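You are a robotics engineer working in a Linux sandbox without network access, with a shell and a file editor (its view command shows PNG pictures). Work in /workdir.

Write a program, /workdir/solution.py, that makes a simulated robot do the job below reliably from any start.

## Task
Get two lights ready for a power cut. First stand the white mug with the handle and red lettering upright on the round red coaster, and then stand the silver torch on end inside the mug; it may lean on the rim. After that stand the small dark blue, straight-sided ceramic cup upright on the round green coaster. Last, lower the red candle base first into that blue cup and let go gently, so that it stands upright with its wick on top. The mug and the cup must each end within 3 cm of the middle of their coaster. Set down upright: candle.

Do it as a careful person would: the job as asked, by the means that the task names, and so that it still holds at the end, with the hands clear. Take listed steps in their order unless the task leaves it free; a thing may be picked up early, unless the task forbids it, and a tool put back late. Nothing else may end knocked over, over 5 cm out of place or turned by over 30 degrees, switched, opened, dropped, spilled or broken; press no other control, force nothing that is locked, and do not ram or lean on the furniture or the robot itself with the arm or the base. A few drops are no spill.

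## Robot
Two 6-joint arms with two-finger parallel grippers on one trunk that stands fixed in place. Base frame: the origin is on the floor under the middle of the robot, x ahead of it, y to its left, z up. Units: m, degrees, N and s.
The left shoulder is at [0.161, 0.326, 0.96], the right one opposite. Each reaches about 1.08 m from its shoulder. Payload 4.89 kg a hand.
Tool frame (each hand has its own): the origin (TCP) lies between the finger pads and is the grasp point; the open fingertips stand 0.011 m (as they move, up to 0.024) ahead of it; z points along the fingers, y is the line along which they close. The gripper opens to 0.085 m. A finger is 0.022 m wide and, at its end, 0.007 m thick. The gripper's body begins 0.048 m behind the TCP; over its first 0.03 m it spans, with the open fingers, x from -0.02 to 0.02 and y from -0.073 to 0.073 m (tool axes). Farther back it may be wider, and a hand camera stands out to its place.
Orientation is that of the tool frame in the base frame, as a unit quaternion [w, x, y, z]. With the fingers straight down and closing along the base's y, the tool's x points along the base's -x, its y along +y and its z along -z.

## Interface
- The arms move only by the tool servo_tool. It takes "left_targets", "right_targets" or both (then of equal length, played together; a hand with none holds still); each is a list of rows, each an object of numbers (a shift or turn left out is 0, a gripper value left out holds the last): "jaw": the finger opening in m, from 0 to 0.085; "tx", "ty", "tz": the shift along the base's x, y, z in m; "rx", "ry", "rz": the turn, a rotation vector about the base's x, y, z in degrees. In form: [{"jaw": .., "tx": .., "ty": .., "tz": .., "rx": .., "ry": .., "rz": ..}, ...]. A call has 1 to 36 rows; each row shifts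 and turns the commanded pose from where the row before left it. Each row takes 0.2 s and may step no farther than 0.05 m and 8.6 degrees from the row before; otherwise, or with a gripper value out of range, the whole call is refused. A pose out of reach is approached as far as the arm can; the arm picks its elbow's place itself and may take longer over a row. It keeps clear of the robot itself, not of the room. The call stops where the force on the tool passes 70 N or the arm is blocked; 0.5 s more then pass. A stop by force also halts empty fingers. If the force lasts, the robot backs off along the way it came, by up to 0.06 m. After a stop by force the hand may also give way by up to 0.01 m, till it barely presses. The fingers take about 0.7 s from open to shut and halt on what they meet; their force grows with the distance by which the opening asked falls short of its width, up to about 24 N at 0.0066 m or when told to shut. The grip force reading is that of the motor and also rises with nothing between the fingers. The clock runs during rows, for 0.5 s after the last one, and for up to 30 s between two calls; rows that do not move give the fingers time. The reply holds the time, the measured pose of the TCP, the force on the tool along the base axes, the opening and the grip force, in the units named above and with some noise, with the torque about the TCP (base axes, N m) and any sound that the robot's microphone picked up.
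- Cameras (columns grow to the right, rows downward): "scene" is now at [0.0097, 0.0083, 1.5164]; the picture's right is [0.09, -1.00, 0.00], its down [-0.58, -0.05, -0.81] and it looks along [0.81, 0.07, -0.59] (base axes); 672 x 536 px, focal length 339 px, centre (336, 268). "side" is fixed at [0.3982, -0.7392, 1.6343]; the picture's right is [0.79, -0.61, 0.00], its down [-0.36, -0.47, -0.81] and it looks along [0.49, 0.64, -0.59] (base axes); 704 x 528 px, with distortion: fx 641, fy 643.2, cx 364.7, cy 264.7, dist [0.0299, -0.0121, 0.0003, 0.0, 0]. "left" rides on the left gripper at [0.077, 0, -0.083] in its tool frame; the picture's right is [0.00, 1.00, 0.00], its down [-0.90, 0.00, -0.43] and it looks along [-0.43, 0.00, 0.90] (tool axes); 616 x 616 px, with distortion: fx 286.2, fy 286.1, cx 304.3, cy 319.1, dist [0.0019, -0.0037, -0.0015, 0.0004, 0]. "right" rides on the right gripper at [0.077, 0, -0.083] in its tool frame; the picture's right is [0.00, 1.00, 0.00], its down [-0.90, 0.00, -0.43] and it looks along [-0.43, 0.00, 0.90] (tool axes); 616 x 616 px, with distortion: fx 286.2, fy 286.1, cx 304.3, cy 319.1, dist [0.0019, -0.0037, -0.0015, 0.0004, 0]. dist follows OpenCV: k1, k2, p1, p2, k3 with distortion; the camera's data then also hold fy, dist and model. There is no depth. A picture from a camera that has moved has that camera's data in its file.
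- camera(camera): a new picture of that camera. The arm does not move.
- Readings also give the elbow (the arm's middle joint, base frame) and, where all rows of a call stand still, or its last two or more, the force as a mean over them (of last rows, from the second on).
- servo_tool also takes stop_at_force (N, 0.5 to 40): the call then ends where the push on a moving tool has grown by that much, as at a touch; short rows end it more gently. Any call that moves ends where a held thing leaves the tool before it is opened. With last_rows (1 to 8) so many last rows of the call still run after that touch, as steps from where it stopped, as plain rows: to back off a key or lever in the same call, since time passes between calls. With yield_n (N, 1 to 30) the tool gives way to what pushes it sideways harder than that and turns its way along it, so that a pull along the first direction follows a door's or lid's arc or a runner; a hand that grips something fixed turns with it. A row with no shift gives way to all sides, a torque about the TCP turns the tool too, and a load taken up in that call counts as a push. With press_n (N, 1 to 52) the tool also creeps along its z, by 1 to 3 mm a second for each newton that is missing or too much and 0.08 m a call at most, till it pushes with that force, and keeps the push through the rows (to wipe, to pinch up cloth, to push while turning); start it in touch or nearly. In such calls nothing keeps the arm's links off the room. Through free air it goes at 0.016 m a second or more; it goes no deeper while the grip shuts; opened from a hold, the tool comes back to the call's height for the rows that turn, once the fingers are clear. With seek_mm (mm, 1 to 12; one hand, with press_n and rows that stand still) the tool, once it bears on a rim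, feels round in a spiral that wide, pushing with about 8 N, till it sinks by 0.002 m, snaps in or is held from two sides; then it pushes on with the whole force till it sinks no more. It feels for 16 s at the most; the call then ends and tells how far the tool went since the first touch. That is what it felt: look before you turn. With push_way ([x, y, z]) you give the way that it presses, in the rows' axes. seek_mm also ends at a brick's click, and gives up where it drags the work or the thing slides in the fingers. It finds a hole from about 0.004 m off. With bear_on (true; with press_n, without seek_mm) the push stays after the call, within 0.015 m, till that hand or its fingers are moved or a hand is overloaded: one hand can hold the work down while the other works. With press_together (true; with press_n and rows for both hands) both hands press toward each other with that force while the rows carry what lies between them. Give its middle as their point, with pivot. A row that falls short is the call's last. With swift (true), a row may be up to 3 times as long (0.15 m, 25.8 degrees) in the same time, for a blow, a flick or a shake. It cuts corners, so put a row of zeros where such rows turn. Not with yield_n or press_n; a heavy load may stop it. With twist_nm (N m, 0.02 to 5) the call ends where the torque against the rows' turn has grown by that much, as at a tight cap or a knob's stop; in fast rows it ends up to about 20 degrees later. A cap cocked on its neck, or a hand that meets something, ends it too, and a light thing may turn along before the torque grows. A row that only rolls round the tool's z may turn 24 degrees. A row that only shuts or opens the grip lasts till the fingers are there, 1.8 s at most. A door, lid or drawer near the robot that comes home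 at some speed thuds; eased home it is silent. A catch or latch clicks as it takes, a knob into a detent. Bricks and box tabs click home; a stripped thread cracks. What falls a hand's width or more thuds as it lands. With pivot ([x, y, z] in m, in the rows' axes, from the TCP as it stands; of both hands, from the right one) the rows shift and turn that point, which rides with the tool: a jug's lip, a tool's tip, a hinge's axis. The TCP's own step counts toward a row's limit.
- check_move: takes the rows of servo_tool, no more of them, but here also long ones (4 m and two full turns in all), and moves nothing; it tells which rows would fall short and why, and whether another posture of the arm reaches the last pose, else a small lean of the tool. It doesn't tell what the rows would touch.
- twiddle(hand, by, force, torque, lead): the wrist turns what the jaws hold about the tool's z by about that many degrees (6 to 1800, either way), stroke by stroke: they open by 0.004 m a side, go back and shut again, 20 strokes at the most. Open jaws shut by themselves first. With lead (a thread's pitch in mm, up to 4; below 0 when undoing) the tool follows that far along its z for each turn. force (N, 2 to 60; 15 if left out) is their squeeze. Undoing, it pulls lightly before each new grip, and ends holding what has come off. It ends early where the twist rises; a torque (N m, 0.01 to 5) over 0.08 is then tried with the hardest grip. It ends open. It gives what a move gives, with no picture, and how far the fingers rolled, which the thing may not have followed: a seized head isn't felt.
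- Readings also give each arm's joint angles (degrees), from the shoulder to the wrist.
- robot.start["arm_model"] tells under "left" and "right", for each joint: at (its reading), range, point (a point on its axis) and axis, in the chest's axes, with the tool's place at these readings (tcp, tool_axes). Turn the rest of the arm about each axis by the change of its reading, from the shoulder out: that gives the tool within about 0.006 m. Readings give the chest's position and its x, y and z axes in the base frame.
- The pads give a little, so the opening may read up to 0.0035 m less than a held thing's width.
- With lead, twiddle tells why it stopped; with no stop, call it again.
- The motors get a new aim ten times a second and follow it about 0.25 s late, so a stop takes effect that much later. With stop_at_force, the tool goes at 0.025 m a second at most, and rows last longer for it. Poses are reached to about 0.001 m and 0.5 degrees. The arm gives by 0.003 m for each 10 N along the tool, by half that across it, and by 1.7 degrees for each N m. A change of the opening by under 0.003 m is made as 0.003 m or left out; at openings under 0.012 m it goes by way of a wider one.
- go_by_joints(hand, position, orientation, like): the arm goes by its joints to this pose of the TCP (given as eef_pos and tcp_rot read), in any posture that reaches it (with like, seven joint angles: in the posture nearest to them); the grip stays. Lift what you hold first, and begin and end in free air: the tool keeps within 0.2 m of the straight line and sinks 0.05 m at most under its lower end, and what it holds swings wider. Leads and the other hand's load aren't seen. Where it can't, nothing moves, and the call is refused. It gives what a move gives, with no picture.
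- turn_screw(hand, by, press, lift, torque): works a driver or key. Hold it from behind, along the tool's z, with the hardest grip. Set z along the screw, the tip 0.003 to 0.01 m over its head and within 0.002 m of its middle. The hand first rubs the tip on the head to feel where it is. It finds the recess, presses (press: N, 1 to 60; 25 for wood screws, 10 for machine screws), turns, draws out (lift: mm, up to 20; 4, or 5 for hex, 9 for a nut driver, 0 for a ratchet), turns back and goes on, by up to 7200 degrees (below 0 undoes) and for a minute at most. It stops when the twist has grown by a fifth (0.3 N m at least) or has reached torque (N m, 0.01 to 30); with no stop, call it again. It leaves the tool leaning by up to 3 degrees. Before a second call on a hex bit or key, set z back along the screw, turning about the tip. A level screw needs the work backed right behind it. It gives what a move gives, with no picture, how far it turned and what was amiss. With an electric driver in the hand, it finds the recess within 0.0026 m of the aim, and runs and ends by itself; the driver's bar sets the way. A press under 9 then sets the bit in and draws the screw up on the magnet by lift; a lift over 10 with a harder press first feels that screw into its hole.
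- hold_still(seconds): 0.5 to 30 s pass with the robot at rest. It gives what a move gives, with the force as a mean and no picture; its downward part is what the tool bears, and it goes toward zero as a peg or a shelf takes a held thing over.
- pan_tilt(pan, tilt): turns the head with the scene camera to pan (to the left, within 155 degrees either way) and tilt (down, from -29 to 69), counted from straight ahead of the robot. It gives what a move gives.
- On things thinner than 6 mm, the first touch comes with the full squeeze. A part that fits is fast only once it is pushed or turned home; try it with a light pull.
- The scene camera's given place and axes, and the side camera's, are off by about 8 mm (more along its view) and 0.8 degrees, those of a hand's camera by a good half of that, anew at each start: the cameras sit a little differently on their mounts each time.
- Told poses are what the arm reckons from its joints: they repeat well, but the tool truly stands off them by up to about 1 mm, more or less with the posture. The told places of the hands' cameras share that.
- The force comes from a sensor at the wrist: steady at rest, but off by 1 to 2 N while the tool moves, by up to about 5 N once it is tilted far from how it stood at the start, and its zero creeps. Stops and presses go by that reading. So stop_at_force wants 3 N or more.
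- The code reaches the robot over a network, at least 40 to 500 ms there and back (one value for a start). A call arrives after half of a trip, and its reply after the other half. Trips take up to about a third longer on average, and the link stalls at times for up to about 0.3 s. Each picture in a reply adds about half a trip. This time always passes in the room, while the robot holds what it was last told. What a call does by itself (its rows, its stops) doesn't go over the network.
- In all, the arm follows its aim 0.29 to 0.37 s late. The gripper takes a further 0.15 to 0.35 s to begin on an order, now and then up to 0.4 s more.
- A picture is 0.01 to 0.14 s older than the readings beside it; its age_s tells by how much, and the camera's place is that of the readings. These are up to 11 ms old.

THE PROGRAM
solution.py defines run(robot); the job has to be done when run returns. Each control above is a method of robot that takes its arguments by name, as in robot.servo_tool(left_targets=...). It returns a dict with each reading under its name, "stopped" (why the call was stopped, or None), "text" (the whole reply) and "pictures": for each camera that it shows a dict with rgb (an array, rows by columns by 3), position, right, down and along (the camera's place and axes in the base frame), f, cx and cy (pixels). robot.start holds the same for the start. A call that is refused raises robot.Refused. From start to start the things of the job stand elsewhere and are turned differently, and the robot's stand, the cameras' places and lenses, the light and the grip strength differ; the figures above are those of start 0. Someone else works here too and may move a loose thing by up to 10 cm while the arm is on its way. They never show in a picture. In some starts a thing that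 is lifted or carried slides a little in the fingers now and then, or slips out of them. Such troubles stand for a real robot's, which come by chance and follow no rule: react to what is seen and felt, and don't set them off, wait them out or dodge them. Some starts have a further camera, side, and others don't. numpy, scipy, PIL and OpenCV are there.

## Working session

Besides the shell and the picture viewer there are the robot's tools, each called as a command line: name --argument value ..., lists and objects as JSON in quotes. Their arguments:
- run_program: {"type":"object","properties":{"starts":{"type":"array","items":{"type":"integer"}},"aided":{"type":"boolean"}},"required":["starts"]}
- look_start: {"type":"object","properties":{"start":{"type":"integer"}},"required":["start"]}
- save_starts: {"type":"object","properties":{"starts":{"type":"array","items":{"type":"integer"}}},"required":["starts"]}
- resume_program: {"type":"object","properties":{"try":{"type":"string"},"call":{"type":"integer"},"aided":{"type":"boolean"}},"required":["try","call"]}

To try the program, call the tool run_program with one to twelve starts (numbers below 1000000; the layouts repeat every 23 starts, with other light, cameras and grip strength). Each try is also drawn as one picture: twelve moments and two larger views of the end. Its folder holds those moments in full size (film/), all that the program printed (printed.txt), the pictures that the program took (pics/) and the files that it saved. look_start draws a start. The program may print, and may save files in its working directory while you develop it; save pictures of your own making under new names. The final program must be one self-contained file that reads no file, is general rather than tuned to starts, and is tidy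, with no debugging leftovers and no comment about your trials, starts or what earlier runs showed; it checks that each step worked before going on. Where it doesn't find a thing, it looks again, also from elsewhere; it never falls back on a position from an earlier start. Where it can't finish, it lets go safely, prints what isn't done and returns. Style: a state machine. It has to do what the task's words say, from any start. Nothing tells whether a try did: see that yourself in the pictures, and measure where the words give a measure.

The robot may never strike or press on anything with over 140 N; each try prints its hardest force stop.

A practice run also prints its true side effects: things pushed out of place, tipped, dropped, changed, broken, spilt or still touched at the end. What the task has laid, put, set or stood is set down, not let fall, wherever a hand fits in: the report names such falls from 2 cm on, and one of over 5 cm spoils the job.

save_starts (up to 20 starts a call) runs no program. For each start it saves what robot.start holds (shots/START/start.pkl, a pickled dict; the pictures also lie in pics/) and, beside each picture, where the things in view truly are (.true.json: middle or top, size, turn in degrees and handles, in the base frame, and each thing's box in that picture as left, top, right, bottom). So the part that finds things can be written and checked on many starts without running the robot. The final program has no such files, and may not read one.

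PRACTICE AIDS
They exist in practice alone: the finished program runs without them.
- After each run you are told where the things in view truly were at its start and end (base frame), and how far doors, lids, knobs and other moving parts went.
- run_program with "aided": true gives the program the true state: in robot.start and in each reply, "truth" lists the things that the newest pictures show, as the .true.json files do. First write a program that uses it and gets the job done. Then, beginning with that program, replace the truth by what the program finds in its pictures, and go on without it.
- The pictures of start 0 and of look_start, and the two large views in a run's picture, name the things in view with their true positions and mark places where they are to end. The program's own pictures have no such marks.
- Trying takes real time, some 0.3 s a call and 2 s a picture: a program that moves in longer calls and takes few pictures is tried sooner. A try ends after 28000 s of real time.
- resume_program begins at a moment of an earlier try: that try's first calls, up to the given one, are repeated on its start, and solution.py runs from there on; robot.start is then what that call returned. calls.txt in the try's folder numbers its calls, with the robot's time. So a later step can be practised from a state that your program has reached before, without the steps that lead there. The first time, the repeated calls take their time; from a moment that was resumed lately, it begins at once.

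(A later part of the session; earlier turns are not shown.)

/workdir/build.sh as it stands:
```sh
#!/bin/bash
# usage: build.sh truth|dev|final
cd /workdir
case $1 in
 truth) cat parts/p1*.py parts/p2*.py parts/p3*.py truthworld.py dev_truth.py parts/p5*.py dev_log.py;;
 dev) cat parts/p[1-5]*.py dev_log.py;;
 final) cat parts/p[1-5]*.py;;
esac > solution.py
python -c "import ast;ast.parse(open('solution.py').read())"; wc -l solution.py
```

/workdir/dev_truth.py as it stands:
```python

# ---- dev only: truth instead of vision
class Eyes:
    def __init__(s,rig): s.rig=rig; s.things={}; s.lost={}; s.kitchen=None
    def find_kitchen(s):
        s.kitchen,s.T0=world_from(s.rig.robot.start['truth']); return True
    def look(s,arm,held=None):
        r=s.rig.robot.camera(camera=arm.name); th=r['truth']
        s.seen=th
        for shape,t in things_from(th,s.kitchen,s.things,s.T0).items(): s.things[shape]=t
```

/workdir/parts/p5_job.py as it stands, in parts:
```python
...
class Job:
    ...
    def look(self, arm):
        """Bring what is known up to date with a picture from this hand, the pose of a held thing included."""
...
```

run_program --starts '[3,28,13]' --aided true

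```text
start 3: the program ran to its end; ended at 197 s after 101 calls; force stops 0; side effects: none; picture: runs/007_start3/film.png
truly, at the start (base frame, m): lettered mug middle [0.799, 0.216, 0.998], turned -118.0 degrees; coaster middle [0.947, -0.175, 0.913], turned -89.0 degrees; torch middle [0.69, -0.227, 0.932], turned -79.0 degrees; white mug top [0.808, 0.232, 0.955], turned -118.0 degrees; ramekin middle [1.003, -0.368, 0.933], turned -81.0 degrees; coaster middle [0.835, -0.365, 0.913], turned 86.0 degrees; pillar candle middle [0.6, -0.196, 0.955], turned 32.0 degrees; ramekin top [1.003, -0.368, 0.914], turned -81.0 degrees; steam knob middle [0.845, 0.147, 1.15], turned to 0.0 degrees (shut 0.0, open 90.0); coffee strength dial middle [0.845, 0.232, 1.17], turned to 90.0 degrees (shut 0.0, open 180.0); coffee machine rinse key middle [0.856, 0.177, 1.207], slid to -0.0 (shut 0.0, open 0.003); cocoa sachet middle [0.683, -0.046, 0.912], turned -90.0 degrees; cocoa sachet middle [0.767, -0.031, 0.917], turned -115.0 degrees; cocoa sachet middle [0.799, 0.002, 0.912], turned -82.0 degrees; coffee machine middle [0.925, 0.208, 1.077], turned -90.0 degrees; dregs box middle [0.948, 0.149, 0.995], turned -90.0 degrees
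truly, at the end (base frame, m): lettered mug middle [0.933, -0.187, 0.965], turned -139.0 degrees; coaster middle [0.947, -0.175, 0.913], turned -89.0 degrees; torch middle [0.953, -0.173, 1.005], turned 1.0 degrees; white mug top [0.948, -0.175, 0.922], turned -139.0 degrees; ramekin middle [0.836, -0.365, 0.938], turned -80.0 degrees; coaster middle [0.835, -0.365, 0.913], turned 87.0 degrees; pillar candle middle [0.836, -0.364, 0.965], turned 20.0 degrees; ramekin top [0.836, -0.365, 0.92], turned -80.0 degrees; fridge door middle [0.544, 0.728, 1.373], turned to 0.0 degrees (shut 0.0, open 110.0); tall beaker middle [1.115, -0.291, 1.039], turned -90.0 degrees; tall beaker middle [1.115, -0.291, 0.985], turned -90.0 degrees; cocoa sachet middle [0.767, -0.031, 0.917], turned -115.0 degrees; cocoa sachet middle [0.683, -0.046, 0.912], turned -90.0 degrees; coffee spoon middle [1.102, -0.161, 0.978], turned 64.0 degrees; cocoa sachet middle [0.799, 0.002, 0.912], turned -82.0 degrees
truly, parts that move: steam knob turns from 0 (shut) to 90 (open) degrees: 0 at the start, 0 to 0 on the way, 0 at the end; coffee strength dial turns from 0 (shut) to 180 (open) degrees: 90 at the start, 90 to 90 on the way, 90 at the end; coffee machine rinse key slides from 0 (shut) to 3 (open) mm: -0 at the start, -0 to -0 on the way, -0 at the end; fridge door turns from 0 (shut) to 110 (open) degrees: 0 at the start, 0 to 0 on the way, 0 at the end; coffee machine long coffee key slides from 0 (shut) to 3 (open) mm: -0 at the start, -0 to -0 on the way, -0 at the end; coffee machine espresso key slides from 0 (shut) to 3 (open) mm: -0 at the start, -0 to -0 on the way, -0 at the end; coffee machine power key slides from 0 (shut) to 3 (open) mm: -0 at the start, -0 to -0 on the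 way, -0 at the end

start 28: the program ran to its end; ended at 318 s after 127 calls; force stops 0; side effects: none; picture: runs/007_start28/film.png
truly, at the start (base frame, m): lettered mug middle [0.899, 0.365, 0.998], turned -118.0 degrees; coaster middle [1.031, 0.074, 0.913], turned -78.0 degrees; torch middle [0.748, -0.128, 0.932], turned -128.0 degrees; white mug top [0.908, 0.382, 0.955], turned -118.0 degrees; ramekin middle [1.092, -0.247, 0.933], turned 19.0 degrees; coaster middle [0.986, -0.116, 0.913], turned -36.0 degrees; pillar candle middle [0.738, -0.277, 0.955], turned 153.0 degrees; ramekin top [1.092, -0.247, 0.914], turned 19.0 degrees; fridge door middle [0.645, 0.878, 1.373], turned to 0.0 degrees (shut 0.0, open 110.0)
truly, at the end (base frame, m): lettered mug middle [1.014, 0.065, 0.965], turned -150.0 degrees; coaster middle [1.031, 0.074, 0.913], turned -78.0 degrees; torch middle [1.036, 0.073, 1.005], turned -20.0 degrees; white mug top [1.03, 0.074, 0.922], turned -150.0 degrees; ramekin middle [0.986, -0.116, 0.938], turned 0.0 degrees; coaster middle [0.986, -0.116, 0.913], turned -36.0 degrees; pillar candle middle [0.985, -0.117, 0.965], turned 170.0 degrees; ramekin top [0.986, -0.116, 0.92], turned 0.0 degrees; fridge door middle [0.645, 0.878, 1.373], turned to 0.0 degrees (shut 0.0, open 110.0); tall beaker middle [1.215, -0.141, 1.039], turned -90.0 degrees; cocoa sachet middle [0.783, 0.104, 0.912], turned -90.0 degrees; cocoa sachet middle [0.867, 0.119, 0.917], turned -115.0 degrees; white wine bottle middle [0.724, 0.965, 1.039], turned -94.0 degrees; tall beaker middle [1.215, -0.141, 0.985], turned -90.0 degrees
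truly, parts that move: fridge door turns from 0 (shut) to 110 (open) degrees: 0 at the start, 0 to 0 on the way, 0 at the end; steam knob turns from 0 (shut) to 90 (open) degrees: 0 at the start, 0 to 0 on the way, 0 at the end; coffee machine rinse key slides from 0 (shut) to 3 (open) mm: -0 at the start, -0 to -0 on the way, -0 at the end; coffee strength dial turns from 0 (shut) to 180 (open) degrees: 90 at the start, 90 to 90 on the way, 90 at the end; coffee machine espresso key slides from 0 (shut) to 3 (open) mm: -0 at the start, -0 to -0 on the way, -0 at the end; coffee machine power key slides from 0 (shut) to 3 (open) mm: -0 at the start, -0 to -0 on the way, -0 at the end; coffee machine long coffee key slides from 0 (shut) to 3 (open) mm: -0 at the start, -0 to -0 on the way, -0 at the end; sink window handle turns from 0 (shut) to 180 (open) degrees: 0 at the start, 0 to 0 on the way, 0 at the end

start 13: the program ran to its end; ended at 230 s after 99 calls; force stops 0; side effects: none; picture: runs/007_start13/film.png
truly, at the start (base frame, m): lettered mug middle [0.849, 0.265, 0.998], turned -118.0 degrees; coaster middle [0.953, -0.144, 0.913], turned 53.0 degrees; torch middle [0.691, -0.224, 0.932], turned 45.0 degrees; white mug top [0.858, 0.282, 0.955], turned -118.0 degrees; ramekin middle [1.007, -0.36, 0.933], turned -132.0 degrees; coaster middle [0.888, -0.358, 0.913], turned 89.0 degrees; pillar candle middle [0.733, -0.394, 0.955], turned -6.0 degrees; ramekin top [1.007, -0.36, 0.914], turned -132.0 degrees; fridge door middle [0.595, 0.778, 1.373], turned to 0.0 degrees (shut 0.0, open 110.0)
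truly, at the end (base frame, m): lettered mug middle [0.936, -0.15, 0.965], turned -160.0 degrees; coaster middle [0.953, -0.144, 0.913], turned 53.0 degrees; torch middle [0.959, -0.144, 1.005], turned -9.0 degrees; white mug top [0.953, -0.144, 0.922], turned -160.0 degrees; ramekin middle [0.888, -0.357, 0.938], turned -130.0 degrees; coaster middle [0.888, -0.358, 0.913], turned 89.0 degrees; pillar candle middle [0.887, -0.357, 0.965], turned 0.0 degrees; ramekin top [0.888, -0.357, 0.92], turned -130.0 degrees; fridge door middle [0.595, 0.778, 1.373], turned to 0.0 degrees (shut 0.0, open 110.0); tall beaker middle [1.165, -0.241, 1.039], turned -90.0 degrees; tall beaker middle [1.165, -0.241, 0.985], turned -90.0 degrees; cocoa sachet middle [0.733, 0.004, 0.912], turned -90.0 degrees; cocoa sachet middle [0.817, 0.019, 0.917], turned -115.0 degrees
truly, parts that move: fridge door turns from 0 (shut) to 110 (open) degrees: 0 at the start, 0 to 0 on the way, 0 at the end; steam knob turns from 0 (shut) to 90 (open) degrees: 0 at the start, 0 to 0 on the way, 0 at the end; coffee strength dial turns from 0 (shut) to 180 (open) degrees: 90 at the start, 90 to 90 on the way, 90 at the end; coffee machine long coffee key slides from 0 (shut) to 3 (open) mm: -0 at the start, -0 to -0 on the way, -0 at the end; coffee machine espresso key slides from 0 (shut) to 3 (open) mm: -0 at the start, -0 to -0 on the way, -0 at the end; coffee machine power key slides from 0 (shut) to 3 (open) mm: -0 at the start, -0 to -0 on the way, -0 at the end; tap spout turns from -15 (shut) to 80 (open) degrees: 0 at the start, 0 to 0 on the way, 0 at the end
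```

```bash
cd /workdir
cat > brief.sh <<'EOF'
#!/bin/bash
for d in "$@"; do echo "#### $d"; grep -E "plan |moved|LOST|left the|GIVE|Trace|Error|blocked|passed" $d/log.txt | cut -c1-170; done
EOF
chmod +x brief.sh; ./brief.sh runs/007*; sed -n 1,60p runs/007_start3/log.txt | cut -c1-160
```

```text
#### runs/007_start13
   plan white mug left -> red coaster cost 1.06 tilt 55/55 head 32/-10
   plan torch right -> white mug cost 0.38 tilt 18/72 head -135/-0
   #54 look right8 torch moved [5.0, 0.0, 0.0] turned 3
   plan blue cup right -> green coaster cost 0.12 tilt 30/30 head -2/-0
   #66 look right12 blue cup(held) moved [-1.0, 5.0, -1.0] turned 0
   plan candle right -> blue cup cost 0.14 tilt 15/15 head -6/0
#### runs/007_start28
   plan white mug left -> red coaster cost 0.57 tilt 48/48 head 32/0
   plan torch right -> free spot cost 0.90 tilt 18/18 head 52/-60
   plan torch left -> white mug cost 0.31 tilt 26/64 head -60/-10
   #78 look left14 torch moved [5.0, -2.0, 0.0] turned 3
   plan blue cup right -> green coaster cost 0.48 tilt 40/40 head 29/10
   plan candle right -> blue cup cost 0.36 tilt 30/30 head 3/20
#### runs/007_start3
   plan white mug right -> red coaster cost 0.32 tilt 40/40 head 32/10
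   #18 look right5 white mug(held) moved [-2.0, 2.0, -1.0] turned 0
   #22 look right6 white mug(held) moved [5.0, 1.0, -2.0] turned 3
   plan torch right -> white mug cost 0.22 tilt 34/56 head 101/10
   #47 look right14 torch(held) moved [-1.0, 2.0, 3.0] turned 0
   #54 look right16 torch moved [5.0, 1.0, 0.0] turned 3
   plan blue cup right -> green coaster cost 0.12 tilt 30/30 head -1/-0
   #66 look right20 blue cup(held) moved [0.0, 5.0, -1.0] turned 0
   plan candle right -> blue cup cost 0.14 tilt 15/15 head 12/-10
   #78 look right24 candle moved [31.0, -87.0, 0.0] turned 0
   plan candle right -> blue cup cost 0.14 tilt 15/15 head 1/-10
   #92 look right29 candle(held) moved [-1.0, -0.0, -5.0] turned 0
SURVEY
CHOOSE
SEARCH
   #1 t2 l 4 g [0.5007, 0.1527, 1.2158] F [0.6, 0.0, -0.8] gap 0.0852  
   #2 t4 l 8 g [0.4056, 0.2683, 1.2801] F [0.4, -0.4, -0.3] gap 0.0852  
   #3 t8 l 14 g [0.3887, 0.6102, 1.3106] F [-0.4, -0.9, -0.3] gap 0.0852  
   #4 t11 r 11 g [0.6787, -0.2163, 1.1459] F [0.0, -0.7, 1.1] gap 0.0852  
   #5 look right1 blue cup FOUND [1.003, -0.368, 0.933] lean 0; candle FOUND [0.6, -0.196, 0.955] lean 0; green coaster FOUND [0.835, -0.365, 0.913] lean 0; red
CHOOSE
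APPROACH
   #6 t14 r 1 jaw [0.6785, -0.2165, 1.1459] F [-0.4, -0.5, 0.8] gap 0.0304  
   #7 t18 r 17 g [0.7293, 0.2274, 1.1244] F [-1.2, -1.5, 0.9] gap 0.0304  
   plan white mug right -> red coaster cost 0.32 tilt 40/40 head 32/10
CLOSE_IN
   #8 look right2 
   #9 t19 r 3 g5 [0.7295, 0.2282, 1.1244] F [-1.0, -1.9, 0.7] gap 0.0304  
   #10 t23 r 13 g5 [0.757, 0.2447, 1.0858] F [-0.7, -1.5, 1.1] gap 0.0304  
CLOSE_IN
   #11 look right3 
   #12 t24 r 3 g5 [0.757, 0.2447, 1.0858] F [-0.6, -1.5, 1.0] gap 0.0304  
   #13 t28 r 13 g5 [0.785, 0.2618, 1.0468] F [-1.0, -1.4, 1.2] gap 0.0304  
CLOSE_IN
   #14 look right4 
GRASP
   #15 t29 r 1 jaw [0.7849, 0.2619, 1.0472] F [0.1, -1.0, 2.2] gap 0.0089  
LIFT
   #16 t31 r 3 g12 [0.7849, 0.2623, 1.0505] F [-0.7, -1.5, -2.3] gap 0.0089  
   #17 t36 r 25 g12 [0.6743, 0.2626, 1.0546] F [-0.4, -1.2, -2.3] gap 0.0089  
CARRY
   #18 look right5 white mug(held) moved [-2.0, 2.0, -1.0] turned 0
   #19 t45 r 8 g [0.6641, 0.1754, 1.085] F [-0.3, -1.0, -1.9] gap 0.0089  
   #20 t49 r 13 g [0.7577, 0.005, 1.0513] F [-1.3, -0.7, 0.1] gap 0.0079  
   #21 t52 r 15 g [0.9367, -0.1421, 1.039] F [-0.8, -1.0, -1.5] gap 0.0079  
CARRY
   #22 look right6 white mug(held) moved [5.0, 1.0, -2.0] turned 3
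   #23 t54 r 3 g [0.9354, -0.1422, 1.043] F [-1.2, -1.1, -1.4] gap 0.0079  
CARRY
   #24 look right7 
LOWER
   #25 t56 r 6 g5 [0.9355, -0.1431, 1.0253] F [-0.5, -0.8, -1.0] gap 0.0079  
   #26 t59 r 16 g4 [0.9358, -0.1426, 1.0168] F [-1.0, -1.2, 1.0] gap 0.0079 stopped in row 11 (right hand): the force on the tool changed by as much as was  
   #27 look right8 
LET_GO
   #28 t60 r 1 jaw [0.9358, -0.1426, 1.017] F [-0.9, -0.7, 2.5] gap 0.0156  
   #29 t62 r 1 jaw [0.9358, -0.1426, 1.017] F [-0.9, -1.1, 2.2] gap 0.0295  
RETREAT
   #30 t67 r 23 g8 [0.8773, -0.1514, 1.0961] F [-0.5, -1.2, 1.6] gap 0.0295  
   #31 look right9 
CHOOSE
APPROACH
   #32 t70 r 1 jaw [0.8769, -0.1515, 1.0965] F [-0.7, -1.0, 1.9] gap 0.0796  
   #33 t74 r 16 g [0.7115, -0.3344, 1.0209] F [0.7, -0.4, -2.1] gap 0.0796  
   plan torch right -> white mug cost 0.22 tilt 34/56 head 101/10
CLOSE_IN
   #34 look right10 
   #35 t76 r 3 g5 [0.7115, -0.3358, 1.0208] F [0.7, -0.4, -1.9] gap 0.0796  
   #36 t79 r 13 g5 [0.7062, -0.3082, 0.9794] F [1.1, -0.6, -1.9] gap 0.0796  
CLOSE_IN
   #37 look right11 
   #38 t81 r 3 g5 [0.7049, -0.3083, 0.9793] F [1.0, -0.1, -1.9] gap 0.0796  
```

run_program --starts '[29,39,17,37,38,18,24,25,27,31,21,34]' --aided true

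```text
start 29: the program ran to its end; ended at 282 s after 134 calls; force stops 0; side effects: none; picture: runs/008_start29/film.png
truly, at the start (base frame, m): lettered mug middle [0.448, 0.894, 0.998], turned -73.0 degrees; coaster middle [0.757, 0.679, 0.913], turned 50.0 degrees; torch middle [0.653, 0.516, 0.932], turned 91.0 degrees; white mug top [0.443, 0.912, 0.955], turned -73.0 degrees; ramekin middle [0.95, 0.658, 0.933], turned -154.0 degrees; coaster middle [0.858, 0.402, 0.913], turned -127.0 degrees; pillar candle middle [0.872, 0.548, 0.955], turned 120.0 degrees; ramekin top [0.95, 0.658, 0.914], turned -154.0 degrees; coffee machine power key middle [0.436, 0.987, 1.207], slid to -0.0 (shut 0.0, open 0.003); coffee strength dial middle [0.469, 0.938, 1.17], turned to 90.0 degrees (shut 0.0, open 180.0); coffee machine rinse key middle [0.516, 0.908, 1.207], slid to -0.0 (shut 0.0, open 0.003); steam knob middle [0.529, 0.878, 1.15], turned to 0.0 degrees (shut 0.0, open 90.0); fridge door middle [-0.094, 1.076, 1.373], turned to 0.0 degrees (shut 0.0, open 110.0)
truly, at the end (base frame, m): lettered mug middle [0.751, 0.661, 0.965], turned -111.0 degrees; coaster middle [0.757, 0.679, 0.913], turned 50.0 degrees; torch middle [0.741, 0.673, 1.001], turned -149.0 degrees; white mug top [0.758, 0.679, 0.922], turned -111.0 degrees; ramekin middle [0.95, 0.658, 0.933], turned -154.0 degrees; coaster middle [0.858, 0.402, 0.913], turned -127.0 degrees; pillar candle middle [0.872, 0.548, 0.955], turned 120.0 degrees; ramekin top [0.95, 0.658, 0.914], turned -154.0 degrees; cocoa sachet middle [0.6, 0.697, 0.917], turned -70.0 degrees; cocoa sachet middle [0.598, 0.743, 0.912], turned -37.0 degrees; cocoa sachet middle [0.55,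 0.627, 0.912], turned -45.0 degrees; steam knob middle [0.529, 0.878, 1.15], turned to 0.0 degrees (shut 0.0, open 90.0); tea glass middle [0.808, 0.875, 0.948], turned -45.0 degrees; coffee spoon middle [0.928, 0.843, 0.978], turned 109.0 degrees; tea glass middle [0.735, 0.912, 0.948], turned -45.0 degrees; coffee machine rinse key middle [0.516, 0.908, 1.207], slid to -0.0 (shut 0.0, open 0.003)
truly, parts that move: coffee machine power key slides from 0 (shut) to 3 (open) mm: -0 at the start, -0 to -0 on the way, -0 at the end; coffee strength dial turns from 0 (shut) to 180 (open) degrees: 90 at the start, 90 to 90 on the way, 90 at the end; coffee machine rinse key slides from 0 (shut) to 3 (open) mm: -0 at the start, -0 to -0 on the way, -0 at the end; steam knob turns from 0 (shut) to 90 (open) degrees: 0 at the start, 0 to 0 on the way, 0 at the end; fridge door turns from 0 (shut) to 110 (open) degrees: 0 at the start, 0 to 0 on the way, 0 at the end; coffee machine long coffee key slides from 0 (shut) to 3 (open) mm: -0 at the start, -0 to -0 on the way, -0 at the end; coffee machine espresso key slides from 0 (shut) to 3 (open) mm: -0 at the start, -0 to -0 on the way, -0 at the end
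Cannot go on: the torch would not go to its place.
Not done: the torch on its white mug.
Not done: the blue cup on its green coaster.
Not done: the candle on its blue cup.

start 39: the program ran to its end; ended at 184 s after 94 calls; force stops 0; side effects: none; picture: runs/008_start39/film.png
truly, at the start (base frame, m): lettered mug middle [0.824, -0.377, 0.998], turned -163.0 degrees; coaster middle [0.697, -0.684, 0.913], turned -174.0 degrees; torch middle [0.439, -0.598, 0.932], turned -49.0 degrees; white mug top [0.842, -0.372, 0.955], turned -163.0 degrees; ramekin middle [0.604, -0.851, 0.933], turned 75.0 degrees; coaster middle [0.42, -0.745, 0.913], turned -35.0 degrees; pillar candle middle [0.252, -0.723, 0.955], turned 138.0 degrees; ramekin top [0.604, -0.851, 0.914], turned 75.0 degrees; cocoa sachet middle [0.556, -0.48, 0.912], turned -135.0 degrees; cocoa sachet middle [0.626, -0.529, 0.917], turned -160.0 degrees
truly, at the end (base frame, m): lettered mug middle [0.678, -0.688, 0.965], turned -170.0 degrees; coaster middle [0.696, -0.684, 0.913], turned -174.0 degrees; torch middle [0.701, -0.688, 1.005], turned -39.0 degrees; white mug top [0.697, -0.685, 0.922], turned -170.0 degrees; ramekin middle [0.42, -0.746, 0.938], turned 70.0 degrees; coaster middle [0.42, -0.745, 0.913], turned -35.0 degrees; pillar candle middle [0.42, -0.747, 0.965], turned -70.0 degrees; ramekin top [0.42, -0.746, 0.92], turned 70.0 degrees; steam knob middle [0.808, -0.458, 1.15], turned to 0.0 degrees (shut 0.0, open 90.0); sink window handle middle [0.873, -0.673, 1.382], turned to 0.0 degrees (shut 0.0, open 180.0); coffee machine rinse key middle [0.837, -0.445, 1.207], slid to -0.0 (shut 0.0, open 0.003); cocoa sachet middle [0.556,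 -0.48, 0.912], turned -135.0 degrees; cocoa sachet middle [0.626, -0.529, 0.917], turned -160.0 degrees; cocoa sachet middle [0.673, -0.528, 0.912], turned -127.0 degrees
truly, parts that move: steam knob turns from 0 (shut) to 90 (open) degrees: 0 at the start, 0 to 0 on the way, 0 at the end; coffee machine rinse key slides from 0 (shut) to 3 (open) mm: -0 at the start, -0 to -0 on the way, -0 at the end; coffee strength dial turns from 0 (shut) to 180 (open) degrees: 90 at the start, 90 to 90 on the way, 90 at the end; coffee machine espresso key slides from 0 (shut) to 3 (open) mm: -0 at the start, -0 to -0 on the way, -0 at the end; coffee machine power key slides from 0 (shut) to 3 (open) mm: -0 at the start, -0 to -0 on the way, -0 at the end; coffee machine long coffee key slides from 0 (shut) to 3 (open) mm: -0 at the start, -0 to -0 on the way, -0 at the end; sink window handle turns from 0 (shut) to 180 (open) degrees: 0 at the start, 0 to 0 on the way, 0 at the end

start 17: the program ran to its end; ended at 188 s after 96 calls; force stops 0; side effects: none; picture: runs/008_start17/film.png
truly, at the start (base frame, m): lettered mug middle [0.413, 0.859, 0.998], turned -73.0 degrees; coaster middle [0.738, 0.596, 0.913], turned 161.0 degrees; torch middle [0.59, 0.477, 0.932], turned -161.0 degrees; white mug top [0.407, 0.877, 0.955], turned -73.0 degrees; ramekin middle [0.927, 0.515, 0.933], turned -50.0 degrees; coaster middle [0.837, 0.383, 0.913], turned 87.0 degrees; pillar candle middle [0.65, 0.363, 0.955], turned 29.0 degrees; ramekin top [0.927, 0.515, 0.914], turned -50.0 degrees
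truly, at the end (base frame, m): lettered mug middle [0.732, 0.578, 0.965], turned -110.0 degrees; coaster middle [0.737, 0.596, 0.913], turned 161.0 degrees; torch middle [0.741, 0.594, 1.005], turned -20.0 degrees; white mug top [0.738, 0.596, 0.922], turned -110.0 degrees; ramekin middle [0.837, 0.383, 0.938], turned -60.0 degrees; coaster middle [0.837, 0.383, 0.913], turned 87.0 degrees; pillar candle middle [0.836, 0.383, 0.965], turned 30.0 degrees; ramekin top [0.837, 0.383, 0.92], turned -60.0 degrees; cocoa sachet middle [0.515, 0.592, 0.912], turned -45.0 degrees; cocoa sachet middle [0.565, 0.662, 0.917], turned -70.0 degrees; tall beaker middle [0.994, 0.724, 1.039], turned -45.0 degrees
truly, parts that move: steam knob turns from 0 (shut) to 90 (open) degrees: 0 at the start, 0 to 0 on the way, 0 at the end; coffee machine rinse key slides from 0 (shut) to 3 (open) mm: -0 at the start, -0 to -0 on the way, -0 at the end; coffee strength dial turns from 0 (shut) to 180 (open) degrees: 90 at the start, 90 to 90 on the way, 90 at the end; coffee machine long coffee key slides from 0 (shut) to 3 (open) mm: -0 at the start, -0 to -0 on the way, -0 at the end; coffee machine espresso key slides from 0 (shut) to 3 (open) mm: -0 at the start, -0 to -0 on the way, -0 at the end; coffee machine power key slides from 0 (shut) to 3 (open) mm: -0 at the start, -0 to -0 on the way, -0 at the end; tap spout turns from -15 (shut) to 80 (open) degrees: 0 at the start, 0 to 0 on the way, 0 at the end

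start 37: the program ran to its end; ended at 64 s after 25 calls; force stops 0; side effects: none; picture: runs/008_start37/film.png
truly, at the start (base frame, m): lettered mug middle [0.849, 0.365, 0.998], turned -118.0 degrees; coaster middle [1.015, -0.013, 0.913], turned 111.0 degrees; torch middle [0.799, -0.046, 0.932], turned -55.0 degrees; white mug top [0.858, 0.382, 0.955], turned -118.0 degrees; ramekin middle [1.025, -0.246, 0.933], turned 121.0 degrees; coaster middle [0.663, -0.167, 0.913], turned 8.0 degrees; pillar candle middle [0.65, -0.26, 0.955], turned 4.0 degrees; ramekin top [1.025, -0.246, 0.914], turned 121.0 degrees; cocoa sachet middle [0.733, 0.104, 0.912], turned -90.0 degrees; steam knob middle [0.895, 0.297, 1.15], turned to 0.0 degrees (shut 0.0, open 90.0); coffee machine rinse key middle [0.907, 0.327, 1.207], slid to -0.0 (shut 0.0, open 0.003); coffee strength dial middle [0.895, 0.382, 1.17], turned to 90.0 degrees (shut 0.0, open 180.0); cocoa sachet middle [0.817, 0.119, 0.917], turned -115.0 degrees; coffee machine power key middle [0.907, 0.44, 1.207], slid to -0.0 (shut 0.0, open 0.003); coffee machine espresso key middle [0.907, 0.44, 1.178], slid to -0.0 (shut 0.0, open 0.003)
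truly, at the end (base frame, m): lettered mug middle [0.88, 0.368, 0.998], turned -116.0 degrees; coaster middle [1.015, -0.013, 0.913], turned 111.0 degrees; torch middle [0.799, -0.046, 0.932], turned -55.0 degrees; white mug top [0.888, 0.385, 0.955], turned -116.0 degrees; ramekin middle [1.025, -0.246, 0.933], turned 121.0 degrees; coaster middle [0.663, -0.167, 0.913], turned 8.0 degrees; pillar candle middle [0.65, -0.26, 0.955], turned 4.0 degrees; ramekin top [1.025, -0.246, 0.914], turned 121.0 degrees; coffee strength dial middle [0.895, 0.382, 1.17], turned to 90.0 degrees (shut 0.0, open 180.0); coffee machine power key middle [0.907, 0.44, 1.207], slid to -0.0 (shut 0.0, open 0.003); coffee machine rinse key middle [0.907, 0.327, 1.207], slid to -0.0 (shut 0.0, open 0.003); coffee machine espresso key middle [0.907, 0.44, 1.178], slid to -0.0 (shut 0.0, open 0.003); steam knob middle [0.895, 0.297, 1.15], turned to 0.0 degrees (shut 0.0, open 90.0); coffee machine long coffee key middle [0.907, 0.44, 1.149], slid to -0.0 (shut 0.0, open 0.003); coffee machine middle [0.975, 0.358, 1.077], turned -90.0 degrees; dregs box middle [0.998, 0.299, 0.995], turned -90.0 degrees
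truly, parts that move: steam knob turns from 0 (shut) to 90 (open) degrees: 0 at the start, 0 to 0 on the way, 0 at the end; coffee machine rinse key slides from 0 (shut) to 3 (open) mm: -0 at the start, -0 to -0 on the way, -0 at the end; coffee strength dial turns from 0 (shut) to 180 (open) degrees: 90 at the start, 90 to 90 on the way, 90 at the end; coffee machine power key slides from 0 (shut) to 3 (open) mm: -0 at the start, -0 to -0 on the way, -0 at the end; coffee machine espresso key slides from 0 (shut) to 3 (open) mm: -0 at the start, -0 to -0 on the way, -0 at the end; fridge door turns from 0 (shut) to 110 (open) degrees: 0 at the start, 0 to 0 on the way, 0 at the end; coffee machine long coffee key slides from 0 (shut) to 3 (open) mm: -0 at the start, -0 to -0 on the way, -0 at the end; bean hopper lid turns from 0 (shut) to 88 (open) degrees: -0 at the start, -0 to -0 on the way, -0 at the end
Cannot go on: the white mug would not go to its place.
Not done: the white mug on its red coaster.
Not done: the torch on its white mug.
Not done: the blue cup on its green coaster.
Not done: the candle on its blue cup.

start 38: the program ran to its end; ended at 196 s after 103 calls; force stops 0; side effects: none; picture: runs/008_start38/film.png
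truly, at the start (base frame, m): lettered mug middle [0.799, 0.216, 0.998], turned -118.0 degrees; coaster middle [0.853, -0.175, 0.913], turned -102.0 degrees; torch middle [0.697, -0.155, 0.932], turned -14.0 degrees; white mug top [0.808, 0.232, 0.955], turned -118.0 degrees; ramekin middle [0.949, -0.368, 0.933], turned 112.0 degrees; coaster middle [0.828, -0.428, 0.913], turned 171.0 degrees; pillar candle middle [0.699, -0.386, 0.955], turned -88.0 degrees; ramekin top [0.949, -0.368, 0.914], turned 112.0 degrees; fridge door middle [0.544, 0.728, 1.373], turned to 0.0 degrees (shut 0.0, open 110.0); cordial bottle middle [0.628, 0.715, 1.014], turned -93.0 degrees
truly, at the end (base frame, m): lettered mug middle [0.838, -0.187, 0.965], turned -140.0 degrees; coaster middle [0.853, -0.175, 0.913], turned -102.0 degrees; torch middle [0.853, -0.174, 1.004], turned 19.0 degrees; white mug top [0.852, -0.175, 0.922], turned -140.0 degrees; ramekin middle [0.828, -0.428, 0.938], turned 109.0 degrees; coaster middle [0.828, -0.428, 0.913], turned 171.0 degrees; pillar candle middle [0.827, -0.428, 0.965], turned -91.0 degrees; ramekin top [0.828, -0.428, 0.92], turned 109.0 degrees; fridge door middle [0.544, 0.728, 1.373], turned to 0.0 degrees (shut 0.0, open 110.0); tall beaker middle [1.115, -0.291, 1.039], turned -90.0 degrees; cordial bottle middle [0.628, 0.715, 1.014], turned -93.0 degrees; cocoa sachet middle [0.683, -0.046, 0.912], turned -90.0 degrees; cocoa sachet middle [0.767, -0.031, 0.917], turned -115.0 degrees; tall beaker middle [1.115, -0.291, 0.985], turned -90.0 degrees; coffee spoon middle [1.102, -0.161, 0.978], turned 64.0 degrees
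truly, parts that move: fridge door turns from 0 (shut) to 110 (open) degrees: 0 at the start, 0 to 0 on the way, 0 at the end; steam knob turns from 0 (shut) to 90 (open) degrees: 0 at the start, 0 to 0 on the way, 0 at the end; coffee machine rinse key slides from 0 (shut) to 3 (open) mm: -0 at the start, -0 to -0 on the way, -0 at the end; coffee strength dial turns from 0 (shut) to 180 (open) degrees: 90 at the start, 90 to 90 on the way, 90 at the end; coffee machine long coffee key slides from 0 (shut) to 3 (open) mm: -0 at the start, -0 to -0 on the way, -0 at the end; coffee machine espresso key slides from 0 (shut) to 3 (open) mm: -0 at the start, -0 to -0 on the way, -0 at the end; coffee machine power key slides from 0 (shut) to 3 (open) mm: -0 at the start, -0 to -0 on the way, -0 at the end; tap spout turns from -15 (shut) to 80 (open) degrees: 0 at the start, 0 to 0 on the way, 0 at the end

start 18: the program ran to its end; ended at 56 s after 27 calls; force stops 0; side effects: none; picture: runs/008_start18/film.png
truly, at the start (base frame, m): lettered mug middle [0.899, 0.216, 0.998], turned -118.0 degrees; coaster middle [0.908, -0.227, 0.913], turned 179.0 degrees; torch middle [0.756, -0.208, 0.932], turned 4.0 degrees; white mug top [0.908, 0.232, 0.955], turned -118.0 degrees; ramekin middle [1.087, -0.345, 0.933], turned 67.0 degrees; coaster middle [0.888, -0.401, 0.913], turned -131.0 degrees; pillar candle middle [0.741, -0.349, 0.955], turned -79.0 degrees; ramekin top [1.087, -0.345, 0.914], turned 67.0 degrees; fridge door middle [0.644, 0.728, 1.373], turned to 0.0 degrees (shut 0.0, open 110.0)
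truly, at the end (base frame, m): lettered mug middle [0.916, 0.266, 0.998], turned -117.0 degrees; coaster middle [0.908, -0.227, 0.913], turned 179.0 degrees; torch middle [0.756, -0.208, 0.932], turned 4.0 degrees; white mug top [0.924, 0.283, 0.955], turned -117.0 degrees; ramekin middle [1.087, -0.345, 0.933], turned 67.0 degrees; coaster middle [0.888, -0.401, 0.913], turned -131.0 degrees; pillar candle middle [0.741, -0.349, 0.955], turned -79.0 degrees; ramekin top [1.087, -0.345, 0.914], turned 67.0 degrees; steam knob middle [0.945, 0.147, 1.15], turned to 0.0 degrees (shut 0.0, open 90.0); coffee strength dial middle [0.945, 0.232, 1.17], turned to 90.0 degrees (shut 0.0, open 180.0); coffee machine rinse key middle [0.956, 0.177, 1.207], slid to -0.0 (shut 0.0, open 0.003); coffee machine long coffee key middle [0.956, 0.29, 1.149], slid to -0.0 (shut 0.0, open 0.003); coffee machine espresso key middle [0.956, 0.29, 1.178], slid to -0.0 (shut 0.0, open 0.003); coffee machine power key middle [0.956, 0.29, 1.207], slid to -0.0 (shut 0.0, open 0.003); coffee machine middle [1.025, 0.208, 1.077], turned -90.0 degrees; dregs box middle [1.048, 0.149, 0.995], turned -90.0 degrees
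truly, parts that move: fridge door turns from 0 (shut) to 110 (open) degrees: 0 at the start, 0 to 0 on the way, 0 at the end; steam knob turns from 0 (shut) to 90 (open) degrees: 0 at the start, 0 to 0 on the way, 0 at the end; coffee machine rinse key slides from 0 (shut) to 3 (open) mm: -0 at the start, -0 to -0 on the way, -0 at the end; coffee strength dial turns from 0 (shut) to 180 (open) degrees: 90 at the start, 90 to 90 on the way, 90 at the end; coffee machine power key slides from 0 (shut) to 3 (open) mm: -0 at the start, -0 to -0 on the way, -0 at the end; coffee machine espresso key slides from 0 (shut) to 3 (open) mm: -0 at the start, -0 to -0 on the way, -0 at the end; coffee machine long coffee key slides from 0 (shut) to 3 (open) mm: -0 at the start, -0 to -0 on the way, -0 at the end
Cannot go on: the white mug would not go to its place.
Not done: the white mug on its red coaster.
Not done: the torch on its white mug.
Not done: the blue cup on its green coaster.
Not done: the candle on its blue cup.

start 24: the program ran to its end; ended at 225 s after 101 calls; force stops 0; side effects: none; picture: runs/008_start24/film.png
truly, at the start (base frame, m): lettered mug middle [0.899, 0.216, 0.998], turned -118.0 degrees; coaster middle [1.009, -0.189, 0.913], turned -35.0 degrees; torch middle [0.75, -0.191, 0.932], turned -46.0 degrees; white mug top [0.908, 0.232, 0.955], turned -118.0 degrees; ramekin middle [1.096, -0.336, 0.933], turned -75.0 degrees; coaster middle [0.899, -0.326, 0.913], turned -93.0 degrees; pillar candle middle [0.791, -0.382, 0.955], turned -47.0 degrees; ramekin top [1.096, -0.336, 0.914], turned -75.0 degrees; fridge door middle [0.644, 0.728, 1.373], turned to 0.0 degrees (shut 0.0, open 110.0)
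truly, at the end (base frame, m): lettered mug middle [0.991, -0.192, 0.965], turned -170.0 degrees; coaster middle [1.009, -0.189, 0.913], turned -35.0 degrees; torch middle [1.014, -0.19, 1.005], turned -9.0 degrees; white mug top [1.009, -0.188, 0.922], turned -170.0 degrees; ramekin middle [0.899, -0.326, 0.938], turned -99.0 degrees; coaster middle [0.899, -0.326, 0.913], turned -92.0 degrees; pillar candle middle [0.898, -0.325, 0.965], turned -40.0 degrees; ramekin top [0.899, -0.326, 0.92], turned -99.0 degrees; fridge door middle [0.644, 0.728, 1.373], turned to 0.0 degrees (shut 0.0, open 110.0); tall beaker middle [1.215, -0.291, 1.039], turned -90.0 degrees; cocoa sachet middle [0.783, -0.046, 0.912], turned -90.0 degrees; cocoa sachet middle [0.867, -0.031, 0.917], turned -115.0 degrees; tall beaker middle [1.215, -0.291, 0.985], turned -90.0 degrees; sink strainer middle [1.162, -0.55, 0.935], turned -90.0 degrees
truly, parts that move: fridge door turns from 0 (shut) to 110 (open) degrees: 0 at the start, 0 to 0 on the way, 0 at the end; steam knob turns from 0 (shut) to 90 (open) degrees: 0 at the start, 0 to 0 on the way, 0 at the end; coffee machine rinse key slides from 0 (shut) to 3 (open) mm: -0 at the start, -0 to -0 on the way, -0 at the end; coffee strength dial turns from 0 (shut) to 180 (open) degrees: 90 at the start, 90 to 90 on the way, 90 at the end; coffee machine espresso key slides from 0 (shut) to 3 (open) mm: -0 at the start, -0 to -0 on the way, -0 at the end; coffee machine power key slides from 0 (shut) to 3 (open) mm: -0 at the start, -0 to -0 on the way, -0 at the end; coffee machine long coffee key slides from 0 (shut) to 3 (open) mm: -0 at the start, -0 to -0 on the way, -0 at the end

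start 25: the program ran to its end; ended at 200 s after 97 calls; force stops 0; side effects: none; picture: runs/008_start25/film.png
truly, at the start (base frame, m): lettered mug middle [0.799, 0.416, 0.998], turned -118.0 degrees; coaster middle [0.868, 0.032, 0.913], turned -48.0 degrees; torch middle [0.667, -0.064, 0.932], turned -8.0 degrees; white mug top [0.808, 0.432, 0.955], turned -118.0 degrees; ramekin middle [0.903, -0.184, 0.933], turned 90.0 degrees; coaster middle [0.76, -0.228, 0.913], turned -96.0 degrees; pillar candle middle [0.624, -0.138, 0.955], turned 179.0 degrees; ramekin top [0.903, -0.184, 0.914], turned 90.0 degrees; fridge door middle [0.544, 0.928, 1.373], turned to 0.0 degrees (shut 0.0, open 110.0)
truly, at the end (base frame, m): lettered mug middle [0.849, 0.025, 0.965], turned -159.0 degrees; coaster middle [0.868, 0.032, 0.913], turned -48.0 degrees; torch middle [0.872, 0.03, 1.005], turned -30.0 degrees; white mug top [0.866, 0.032, 0.922], turned -159.0 degrees; ramekin middle [0.76, -0.228, 0.938], turned 89.0 degrees; coaster middle [0.76, -0.228, 0.913], turned -96.0 degrees; pillar candle middle [0.761, -0.228, 0.965], turned 160.0 degrees; ramekin top [0.76, -0.228, 0.92], turned 89.0 degrees; cocoa sachet middle [0.683, 0.154, 0.912], turned -90.0 degrees; fridge door middle [0.544, 0.928, 1.373], turned to 0.0 degrees (shut 0.0, open 110.0)
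truly, parts that move: fridge door turns from 0 (shut) to 110 (open) degrees: 0 at the start, 0 to 0 on the way, 0 at the end; steam knob turns from 0 (shut) to 90 (open) degrees: 0 at the start, 0 to 0 on the way, 0 at the end; coffee machine rinse key slides from 0 (shut) to 3 (open) mm: -0 at the start, -0 to -0 on the way, -0 at the end; coffee strength dial turns from 0 (shut) to 180 (open) degrees: 90 at the start, 90 to 90 on the way, 90 at the end; coffee machine espresso key slides from 0 (shut) to 3 (open) mm: -0 at the start, -0 to -0 on the way, -0 at the end; coffee machine power key slides from 0 (shut) to 3 (open) mm: -0 at the start, -0 to -0 on the way, -0 at the end; coffee machine long coffee key slides from 0 (shut) to 3 (open) mm: -0 at the start, -0 to -0 on the way, -0 at the end; tap spout turns from -15 (shut) to 80 (open) degrees: 0 at the start, 0 to 0 on the way, 0 at the end

start 27: the program ran to its end; ended at 133 s after 61 calls; force stops 0; side effects: none; picture: runs/008_start27/film.png
truly, at the start (base frame, m): lettered mug middle [0.849, 0.565, 0.998], turned -118.0 degrees; coaster middle [0.962, 0.171, 0.913], turned 61.0 degrees; torch middle [0.722, 0.12, 0.932], turned -44.0 degrees; white mug top [0.858, 0.582, 0.955], turned -118.0 degrees; ramekin middle [1.016, -0.024, 0.933], turned 0.0 degrees; coaster middle [0.815, -0.063, 0.913], turned -121.0 degrees; pillar candle middle [0.7, -0.067, 0.955], turned -63.0 degrees; ramekin top [1.016, -0.024, 0.914], turned 0.0 degrees; cocoa sachet middle [0.733, 0.304, 0.912], turned -90.0 degrees; steam knob middle [0.895, 0.497, 1.15], turned to 0.0 degrees (shut 0.0, open 90.0); cocoa sachet middle [0.817, 0.319, 0.917], turned -115.0 degrees; coffee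 machine rinse key middle [0.907, 0.527, 1.207], slid to -0.0 (shut 0.0, open 0.003); coffee strength dial middle [0.895, 0.582, 1.17], turned to 90.0 degrees (shut 0.0, open 180.0); cocoa sachet middle [0.849, 0.352, 0.912], turned -82.0 degrees; coffee machine power key middle [0.907, 0.64, 1.207], slid to -0.0 (shut 0.0, open 0.003); coffee machine espresso key middle [0.907, 0.64, 1.178], slid to -0.0 (shut 0.0, open 0.003)
truly, at the end (base frame, m): lettered mug middle [0.948, 0.16, 0.965], turned -140.0 degrees; coaster middle [0.962, 0.171, 0.913], turned 61.0 degrees; torch middle [0.791, 0.182, 0.932], turned 59.0 degrees; white mug top [0.962, 0.172, 0.922], turned -140.0 degrees; ramekin middle [1.016, -0.024, 0.933], turned 0.0 degrees; coaster middle [0.815, -0.063, 0.913], turned -121.0 degrees; pillar candle middle [0.7, -0.067, 0.955], turned -63.0 degrees; ramekin top [1.016, -0.024, 0.914], turned 0.0 degrees; cocoa sachet middle [0.817, 0.319, 0.917], turned -115.0 degrees; cocoa sachet middle [0.849, 0.352, 0.912], turned -82.0 degrees; cocoa sachet middle [0.733, 0.304, 0.912], turned -90.0 degrees; tea glass middle [1.065, 0.375, 0.948], turned -90.0 degrees; tea glass middle [1.09, 0.298, 0.948], turned -90.0 degrees; steam knob middle [0.895, 0.497, 1.15], turned to 0.0 degrees (shut 0.0, open 90.0); dregs box middle [0.998, 0.499, 0.995], turned -90.0 degrees; coffee spoon middle [1.152, 0.189, 0.978], turned 64.0 degrees
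truly, parts that move: steam knob turns from 0 (shut) to 90 (open) degrees: 0 at the start, 0 to 0 on the way, 0 at the end; coffee machine rinse key slides from 0 (shut) to 3 (open) mm: -0 at the start, -0 to -0 on the way, -0 at the end; coffee strength dial turns from 0 (shut) to 180 (open) degrees: 90 at the start, 90 to 90 on the way, 90 at the end; coffee machine power key slides from 0 (shut) to 3 (open) mm: -0 at the start, -0 to -0 on the way, -0 at the end; coffee machine espresso key slides from 0 (shut) to 3 (open) mm: -0 at the start, -0 to -0 on the way, -0 at the end; coffee machine long coffee key slides from 0 (shut) to 3 (open) mm: -0 at the start, -0 to -0 on the way, -0 at the end
Cannot go on: there is no place for the torch.
Not done: the torch on its white mug.
Not done: the blue cup on its green coaster.
Not done: the candle on its blue cup.

start 31: the program ran to its end; ended at 206 s after 101 calls; force stops 0; side effects: none; picture: runs/008_start31/film.png
truly, at the start (base frame, m): lettered mug middle [0.899, 0.315, 0.998], turned -118.0 degrees; coaster middle [0.995, -0.102, 0.913], turned 125.0 degrees; torch middle [0.794, -0.122, 0.932], turned 124.0 degrees; white mug top [0.908, 0.332, 0.955], turned -118.0 degrees; ramekin middle [1.003, -0.268, 0.933], turned 72.0 degrees; coaster middle [0.869, -0.295, 0.913], turned -64.0 degrees; pillar candle middle [0.696, -0.354, 0.955], turned -99.0 degrees; ramekin top [1.003, -0.268, 0.914], turned 72.0 degrees; fridge door middle [0.645, 0.828, 1.373], turned to 0.0 degrees (shut 0.0, open 110.0)
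truly, at the end (base frame, m): lettered mug middle [0.976, -0.104, 0.965], turned -170.0 degrees; coaster middle [0.995, -0.102, 0.913], turned 125.0 degrees; torch middle [1.0, -0.1, 1.005], turned 1.0 degrees; white mug top [0.995, -0.101, 0.922], turned -170.0 degrees; ramekin middle [0.87, -0.296, 0.938], turned 70.0 degrees; coaster middle [0.869, -0.295, 0.913], turned -64.0 degrees; pillar candle middle [0.871, -0.297, 0.965], turned -90.0 degrees; ramekin top [0.87, -0.296, 0.92], turned 70.0 degrees; fridge door middle [0.645, 0.828, 1.373], turned to 0.0 degrees (shut 0.0, open 110.0); cocoa sachet middle [0.783, 0.054, 0.912], turned -90.0 degrees; cocoa sachet middle [0.867, 0.069, 0.917], turned -115.0 degrees
truly, parts that move: fridge door turns from 0 (shut) to 110 (open) degrees: 0 at the start, 0 to 0 on the way, 0 at the end; steam knob turns from 0 (shut) to 90 (open) degrees: 0 at the start, 0 to 0 on the way, 0 at the end; coffee strength dial turns from 0 (shut) to 180 (open) degrees: 90 at the start, 90 to 90 on the way, 90 at the end; coffee machine espresso key slides from 0 (shut) to 3 (open) mm: -0 at the start, -0 to -0 on the way, -0 at the end; coffee machine power key slides from 0 (shut) to 3 (open) mm: -0 at the start, -0 to -0 on the way, -0 at the end; coffee machine long coffee key slides from 0 (shut) to 3 (open) mm: -0 at the start, -0 to -0 on the way, -0 at the end

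start 21: the program ran to its end; ended at 259 s after 101 calls; force stops 0; side effects: none; picture: runs/008_start21/film.png
truly, at the start (base frame, m): lettered mug middle [0.849, 0.265, 0.998], turned -118.0 degrees; coaster middle [0.95, -0.078, 0.913], turned -97.0 degrees; torch middle [0.795, -0.227, 0.932], turned 57.0 degrees; white mug top [0.858, 0.282, 0.955], turned -118.0 degrees; ramekin middle [1.093, -0.377, 0.933], turned -104.0 degrees; coaster middle [0.964, -0.372, 0.913], turned -171.0 degrees; pillar candle middle [0.653, -0.371, 0.955], turned -63.0 degrees; ramekin top [1.093, -0.377, 0.914], turned -104.0 degrees
truly, at the end (base frame, m): lettered mug middle [0.931, -0.085, 0.965], turned -160.0 degrees; coaster middle [0.95, -0.078, 0.913], turned -97.0 degrees; torch middle [0.953, -0.079, 1.005], turned -10.0 degrees; white mug top [0.949, -0.079, 0.922], turned -160.0 degrees; ramekin middle [0.964, -0.373, 0.938], turned -119.0 degrees; coaster middle [0.964, -0.372, 0.913], turned -171.0 degrees; pillar candle middle [0.964, -0.374, 0.965], turned -60.0 degrees; ramekin top [0.964, -0.373, 0.92], turned -119.0 degrees; fridge door middle [0.595, 0.778, 1.373], turned to 0.0 degrees (shut 0.0, open 110.0); tall beaker middle [1.165, -0.241, 1.039], turned -90.0 degrees; cocoa sachet middle [0.817, 0.019, 0.917], turned -115.0 degrees; cocoa sachet middle [0.733, 0.004, 0.912], turned -90.0 degrees; tall beaker middle [1.165, -0.241, 0.985], turned -90.0 degrees; coffee spoon middle [1.152, -0.111, 0.978], turned 64.0 degrees; cocoa sachet middle [0.849, 0.052, 0.912], turned -82.0 degrees; tea glass middle [1.09, -0.002, 0.948], turned -90.0 degrees
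truly, parts that move: fridge door turns from 0 (shut) to 110 (open) degrees: 0 at the start, 0 to 0 on the way, 0 at the end; steam knob turns from 0 (shut) to 90 (open) degrees: 0 at the start, 0 to 0 on the way, 0 at the end; coffee machine rinse key slides from 0 (shut) to 3 (open) mm: -0 at the start, -0 to -0 on the way, -0 at the end; coffee strength dial turns from 0 (shut) to 180 (open) degrees: 90 at the start, 90 to 90 on the way, 90 at the end; coffee machine espresso key slides from 0 (shut) to 3 (open) mm: -0 at the start, -0 to -0 on the way, -0 at the end; coffee machine power key slides from 0 (shut) to 3 (open) mm: -0 at the start, -0 to -0 on the way, -0 at the end; coffee machine long coffee key slides from 0 (shut) to 3 (open) mm: -0 at the start, -0 to -0 on the way, -0 at the end; sink window handle turns from 0 (shut) to 180 (open) degrees: 0 at the start, 0 to 0 on the way, 0 at the end

start 34: the program ran to its end; ended at 220 s after 96 calls; force stops 0; side effects: none; picture: runs/008_start34/film.png
truly, at the start (base frame, m): lettered mug middle [0.799, 0.615, 0.998], turned -118.0 degrees; coaster middle [0.894, 0.204, 0.913], turned -99.0 degrees; torch middle [0.671, 0.165, 0.932], turned 37.0 degrees; white mug top [0.808, 0.632, 0.955], turned -118.0 degrees; ramekin middle [1.02, -0.021, 0.933], turned -142.0 degrees; coaster middle [0.841, 0.06, 0.913], turned -170.0 degrees; pillar candle middle [0.63, 0.041, 0.955], turned 135.0 degrees; ramekin top [1.02, -0.021, 0.914], turned -142.0 degrees; cocoa sachet middle [0.683, 0.354, 0.912], turned -90.0 degrees
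truly, at the end (base frame, m): lettered mug middle [0.879, 0.191, 0.965], turned -140.0 degrees; coaster middle [0.894, 0.204, 0.913], turned -99.0 degrees; torch middle [0.898, 0.205, 1.005], turned -25.0 degrees; white mug top [0.893, 0.203, 0.922], turned -140.0 degrees; ramekin middle [0.841, 0.06, 0.938], turned -111.0 degrees; coaster middle [0.841, 0.06, 0.913], turned -170.0 degrees; pillar candle middle [0.842, 0.06, 0.965], turned 140.0 degrees; ramekin top [0.841, 0.06, 0.92], turned -111.0 degrees; cocoa sachet middle [0.683, 0.354, 0.912], turned -90.0 degrees; cocoa sachet middle [0.767, 0.369, 0.917], turned -115.0 degrees; tall beaker middle [1.115, 0.109, 1.039], turned -90.0 degrees
truly, parts that move: steam knob turns from 0 (shut) to 90 (open) degrees: 0 at the start, 0 to 0 on the way, 0 at the end; coffee machine rinse key slides from 0 (shut) to 3 (open) mm: -0 at the start, -0 to -0 on the way, -0 at the end; coffee strength dial turns from 0 (shut) to 180 (open) degrees: 90 at the start, 90 to 90 on the way, 90 at the end; coffee machine espresso key slides from 0 (shut) to 3 (open) mm: -0 at the start, -0 to -0 on the way, -0 at the end; coffee machine power key slides from 0 (shut) to 3 (open) mm: -0 at the start, -0 to -0 on the way, -0 at the end; coffee machine long coffee key slides from 0 (shut) to 3 (open) mm: -0 at the start, -0 to -0 on the way, -0 at the end; fridge door turns from 0 (shut) to 110 (open) degrees: 0 at the start, 0 to 0 on the way, 0 at the end
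```

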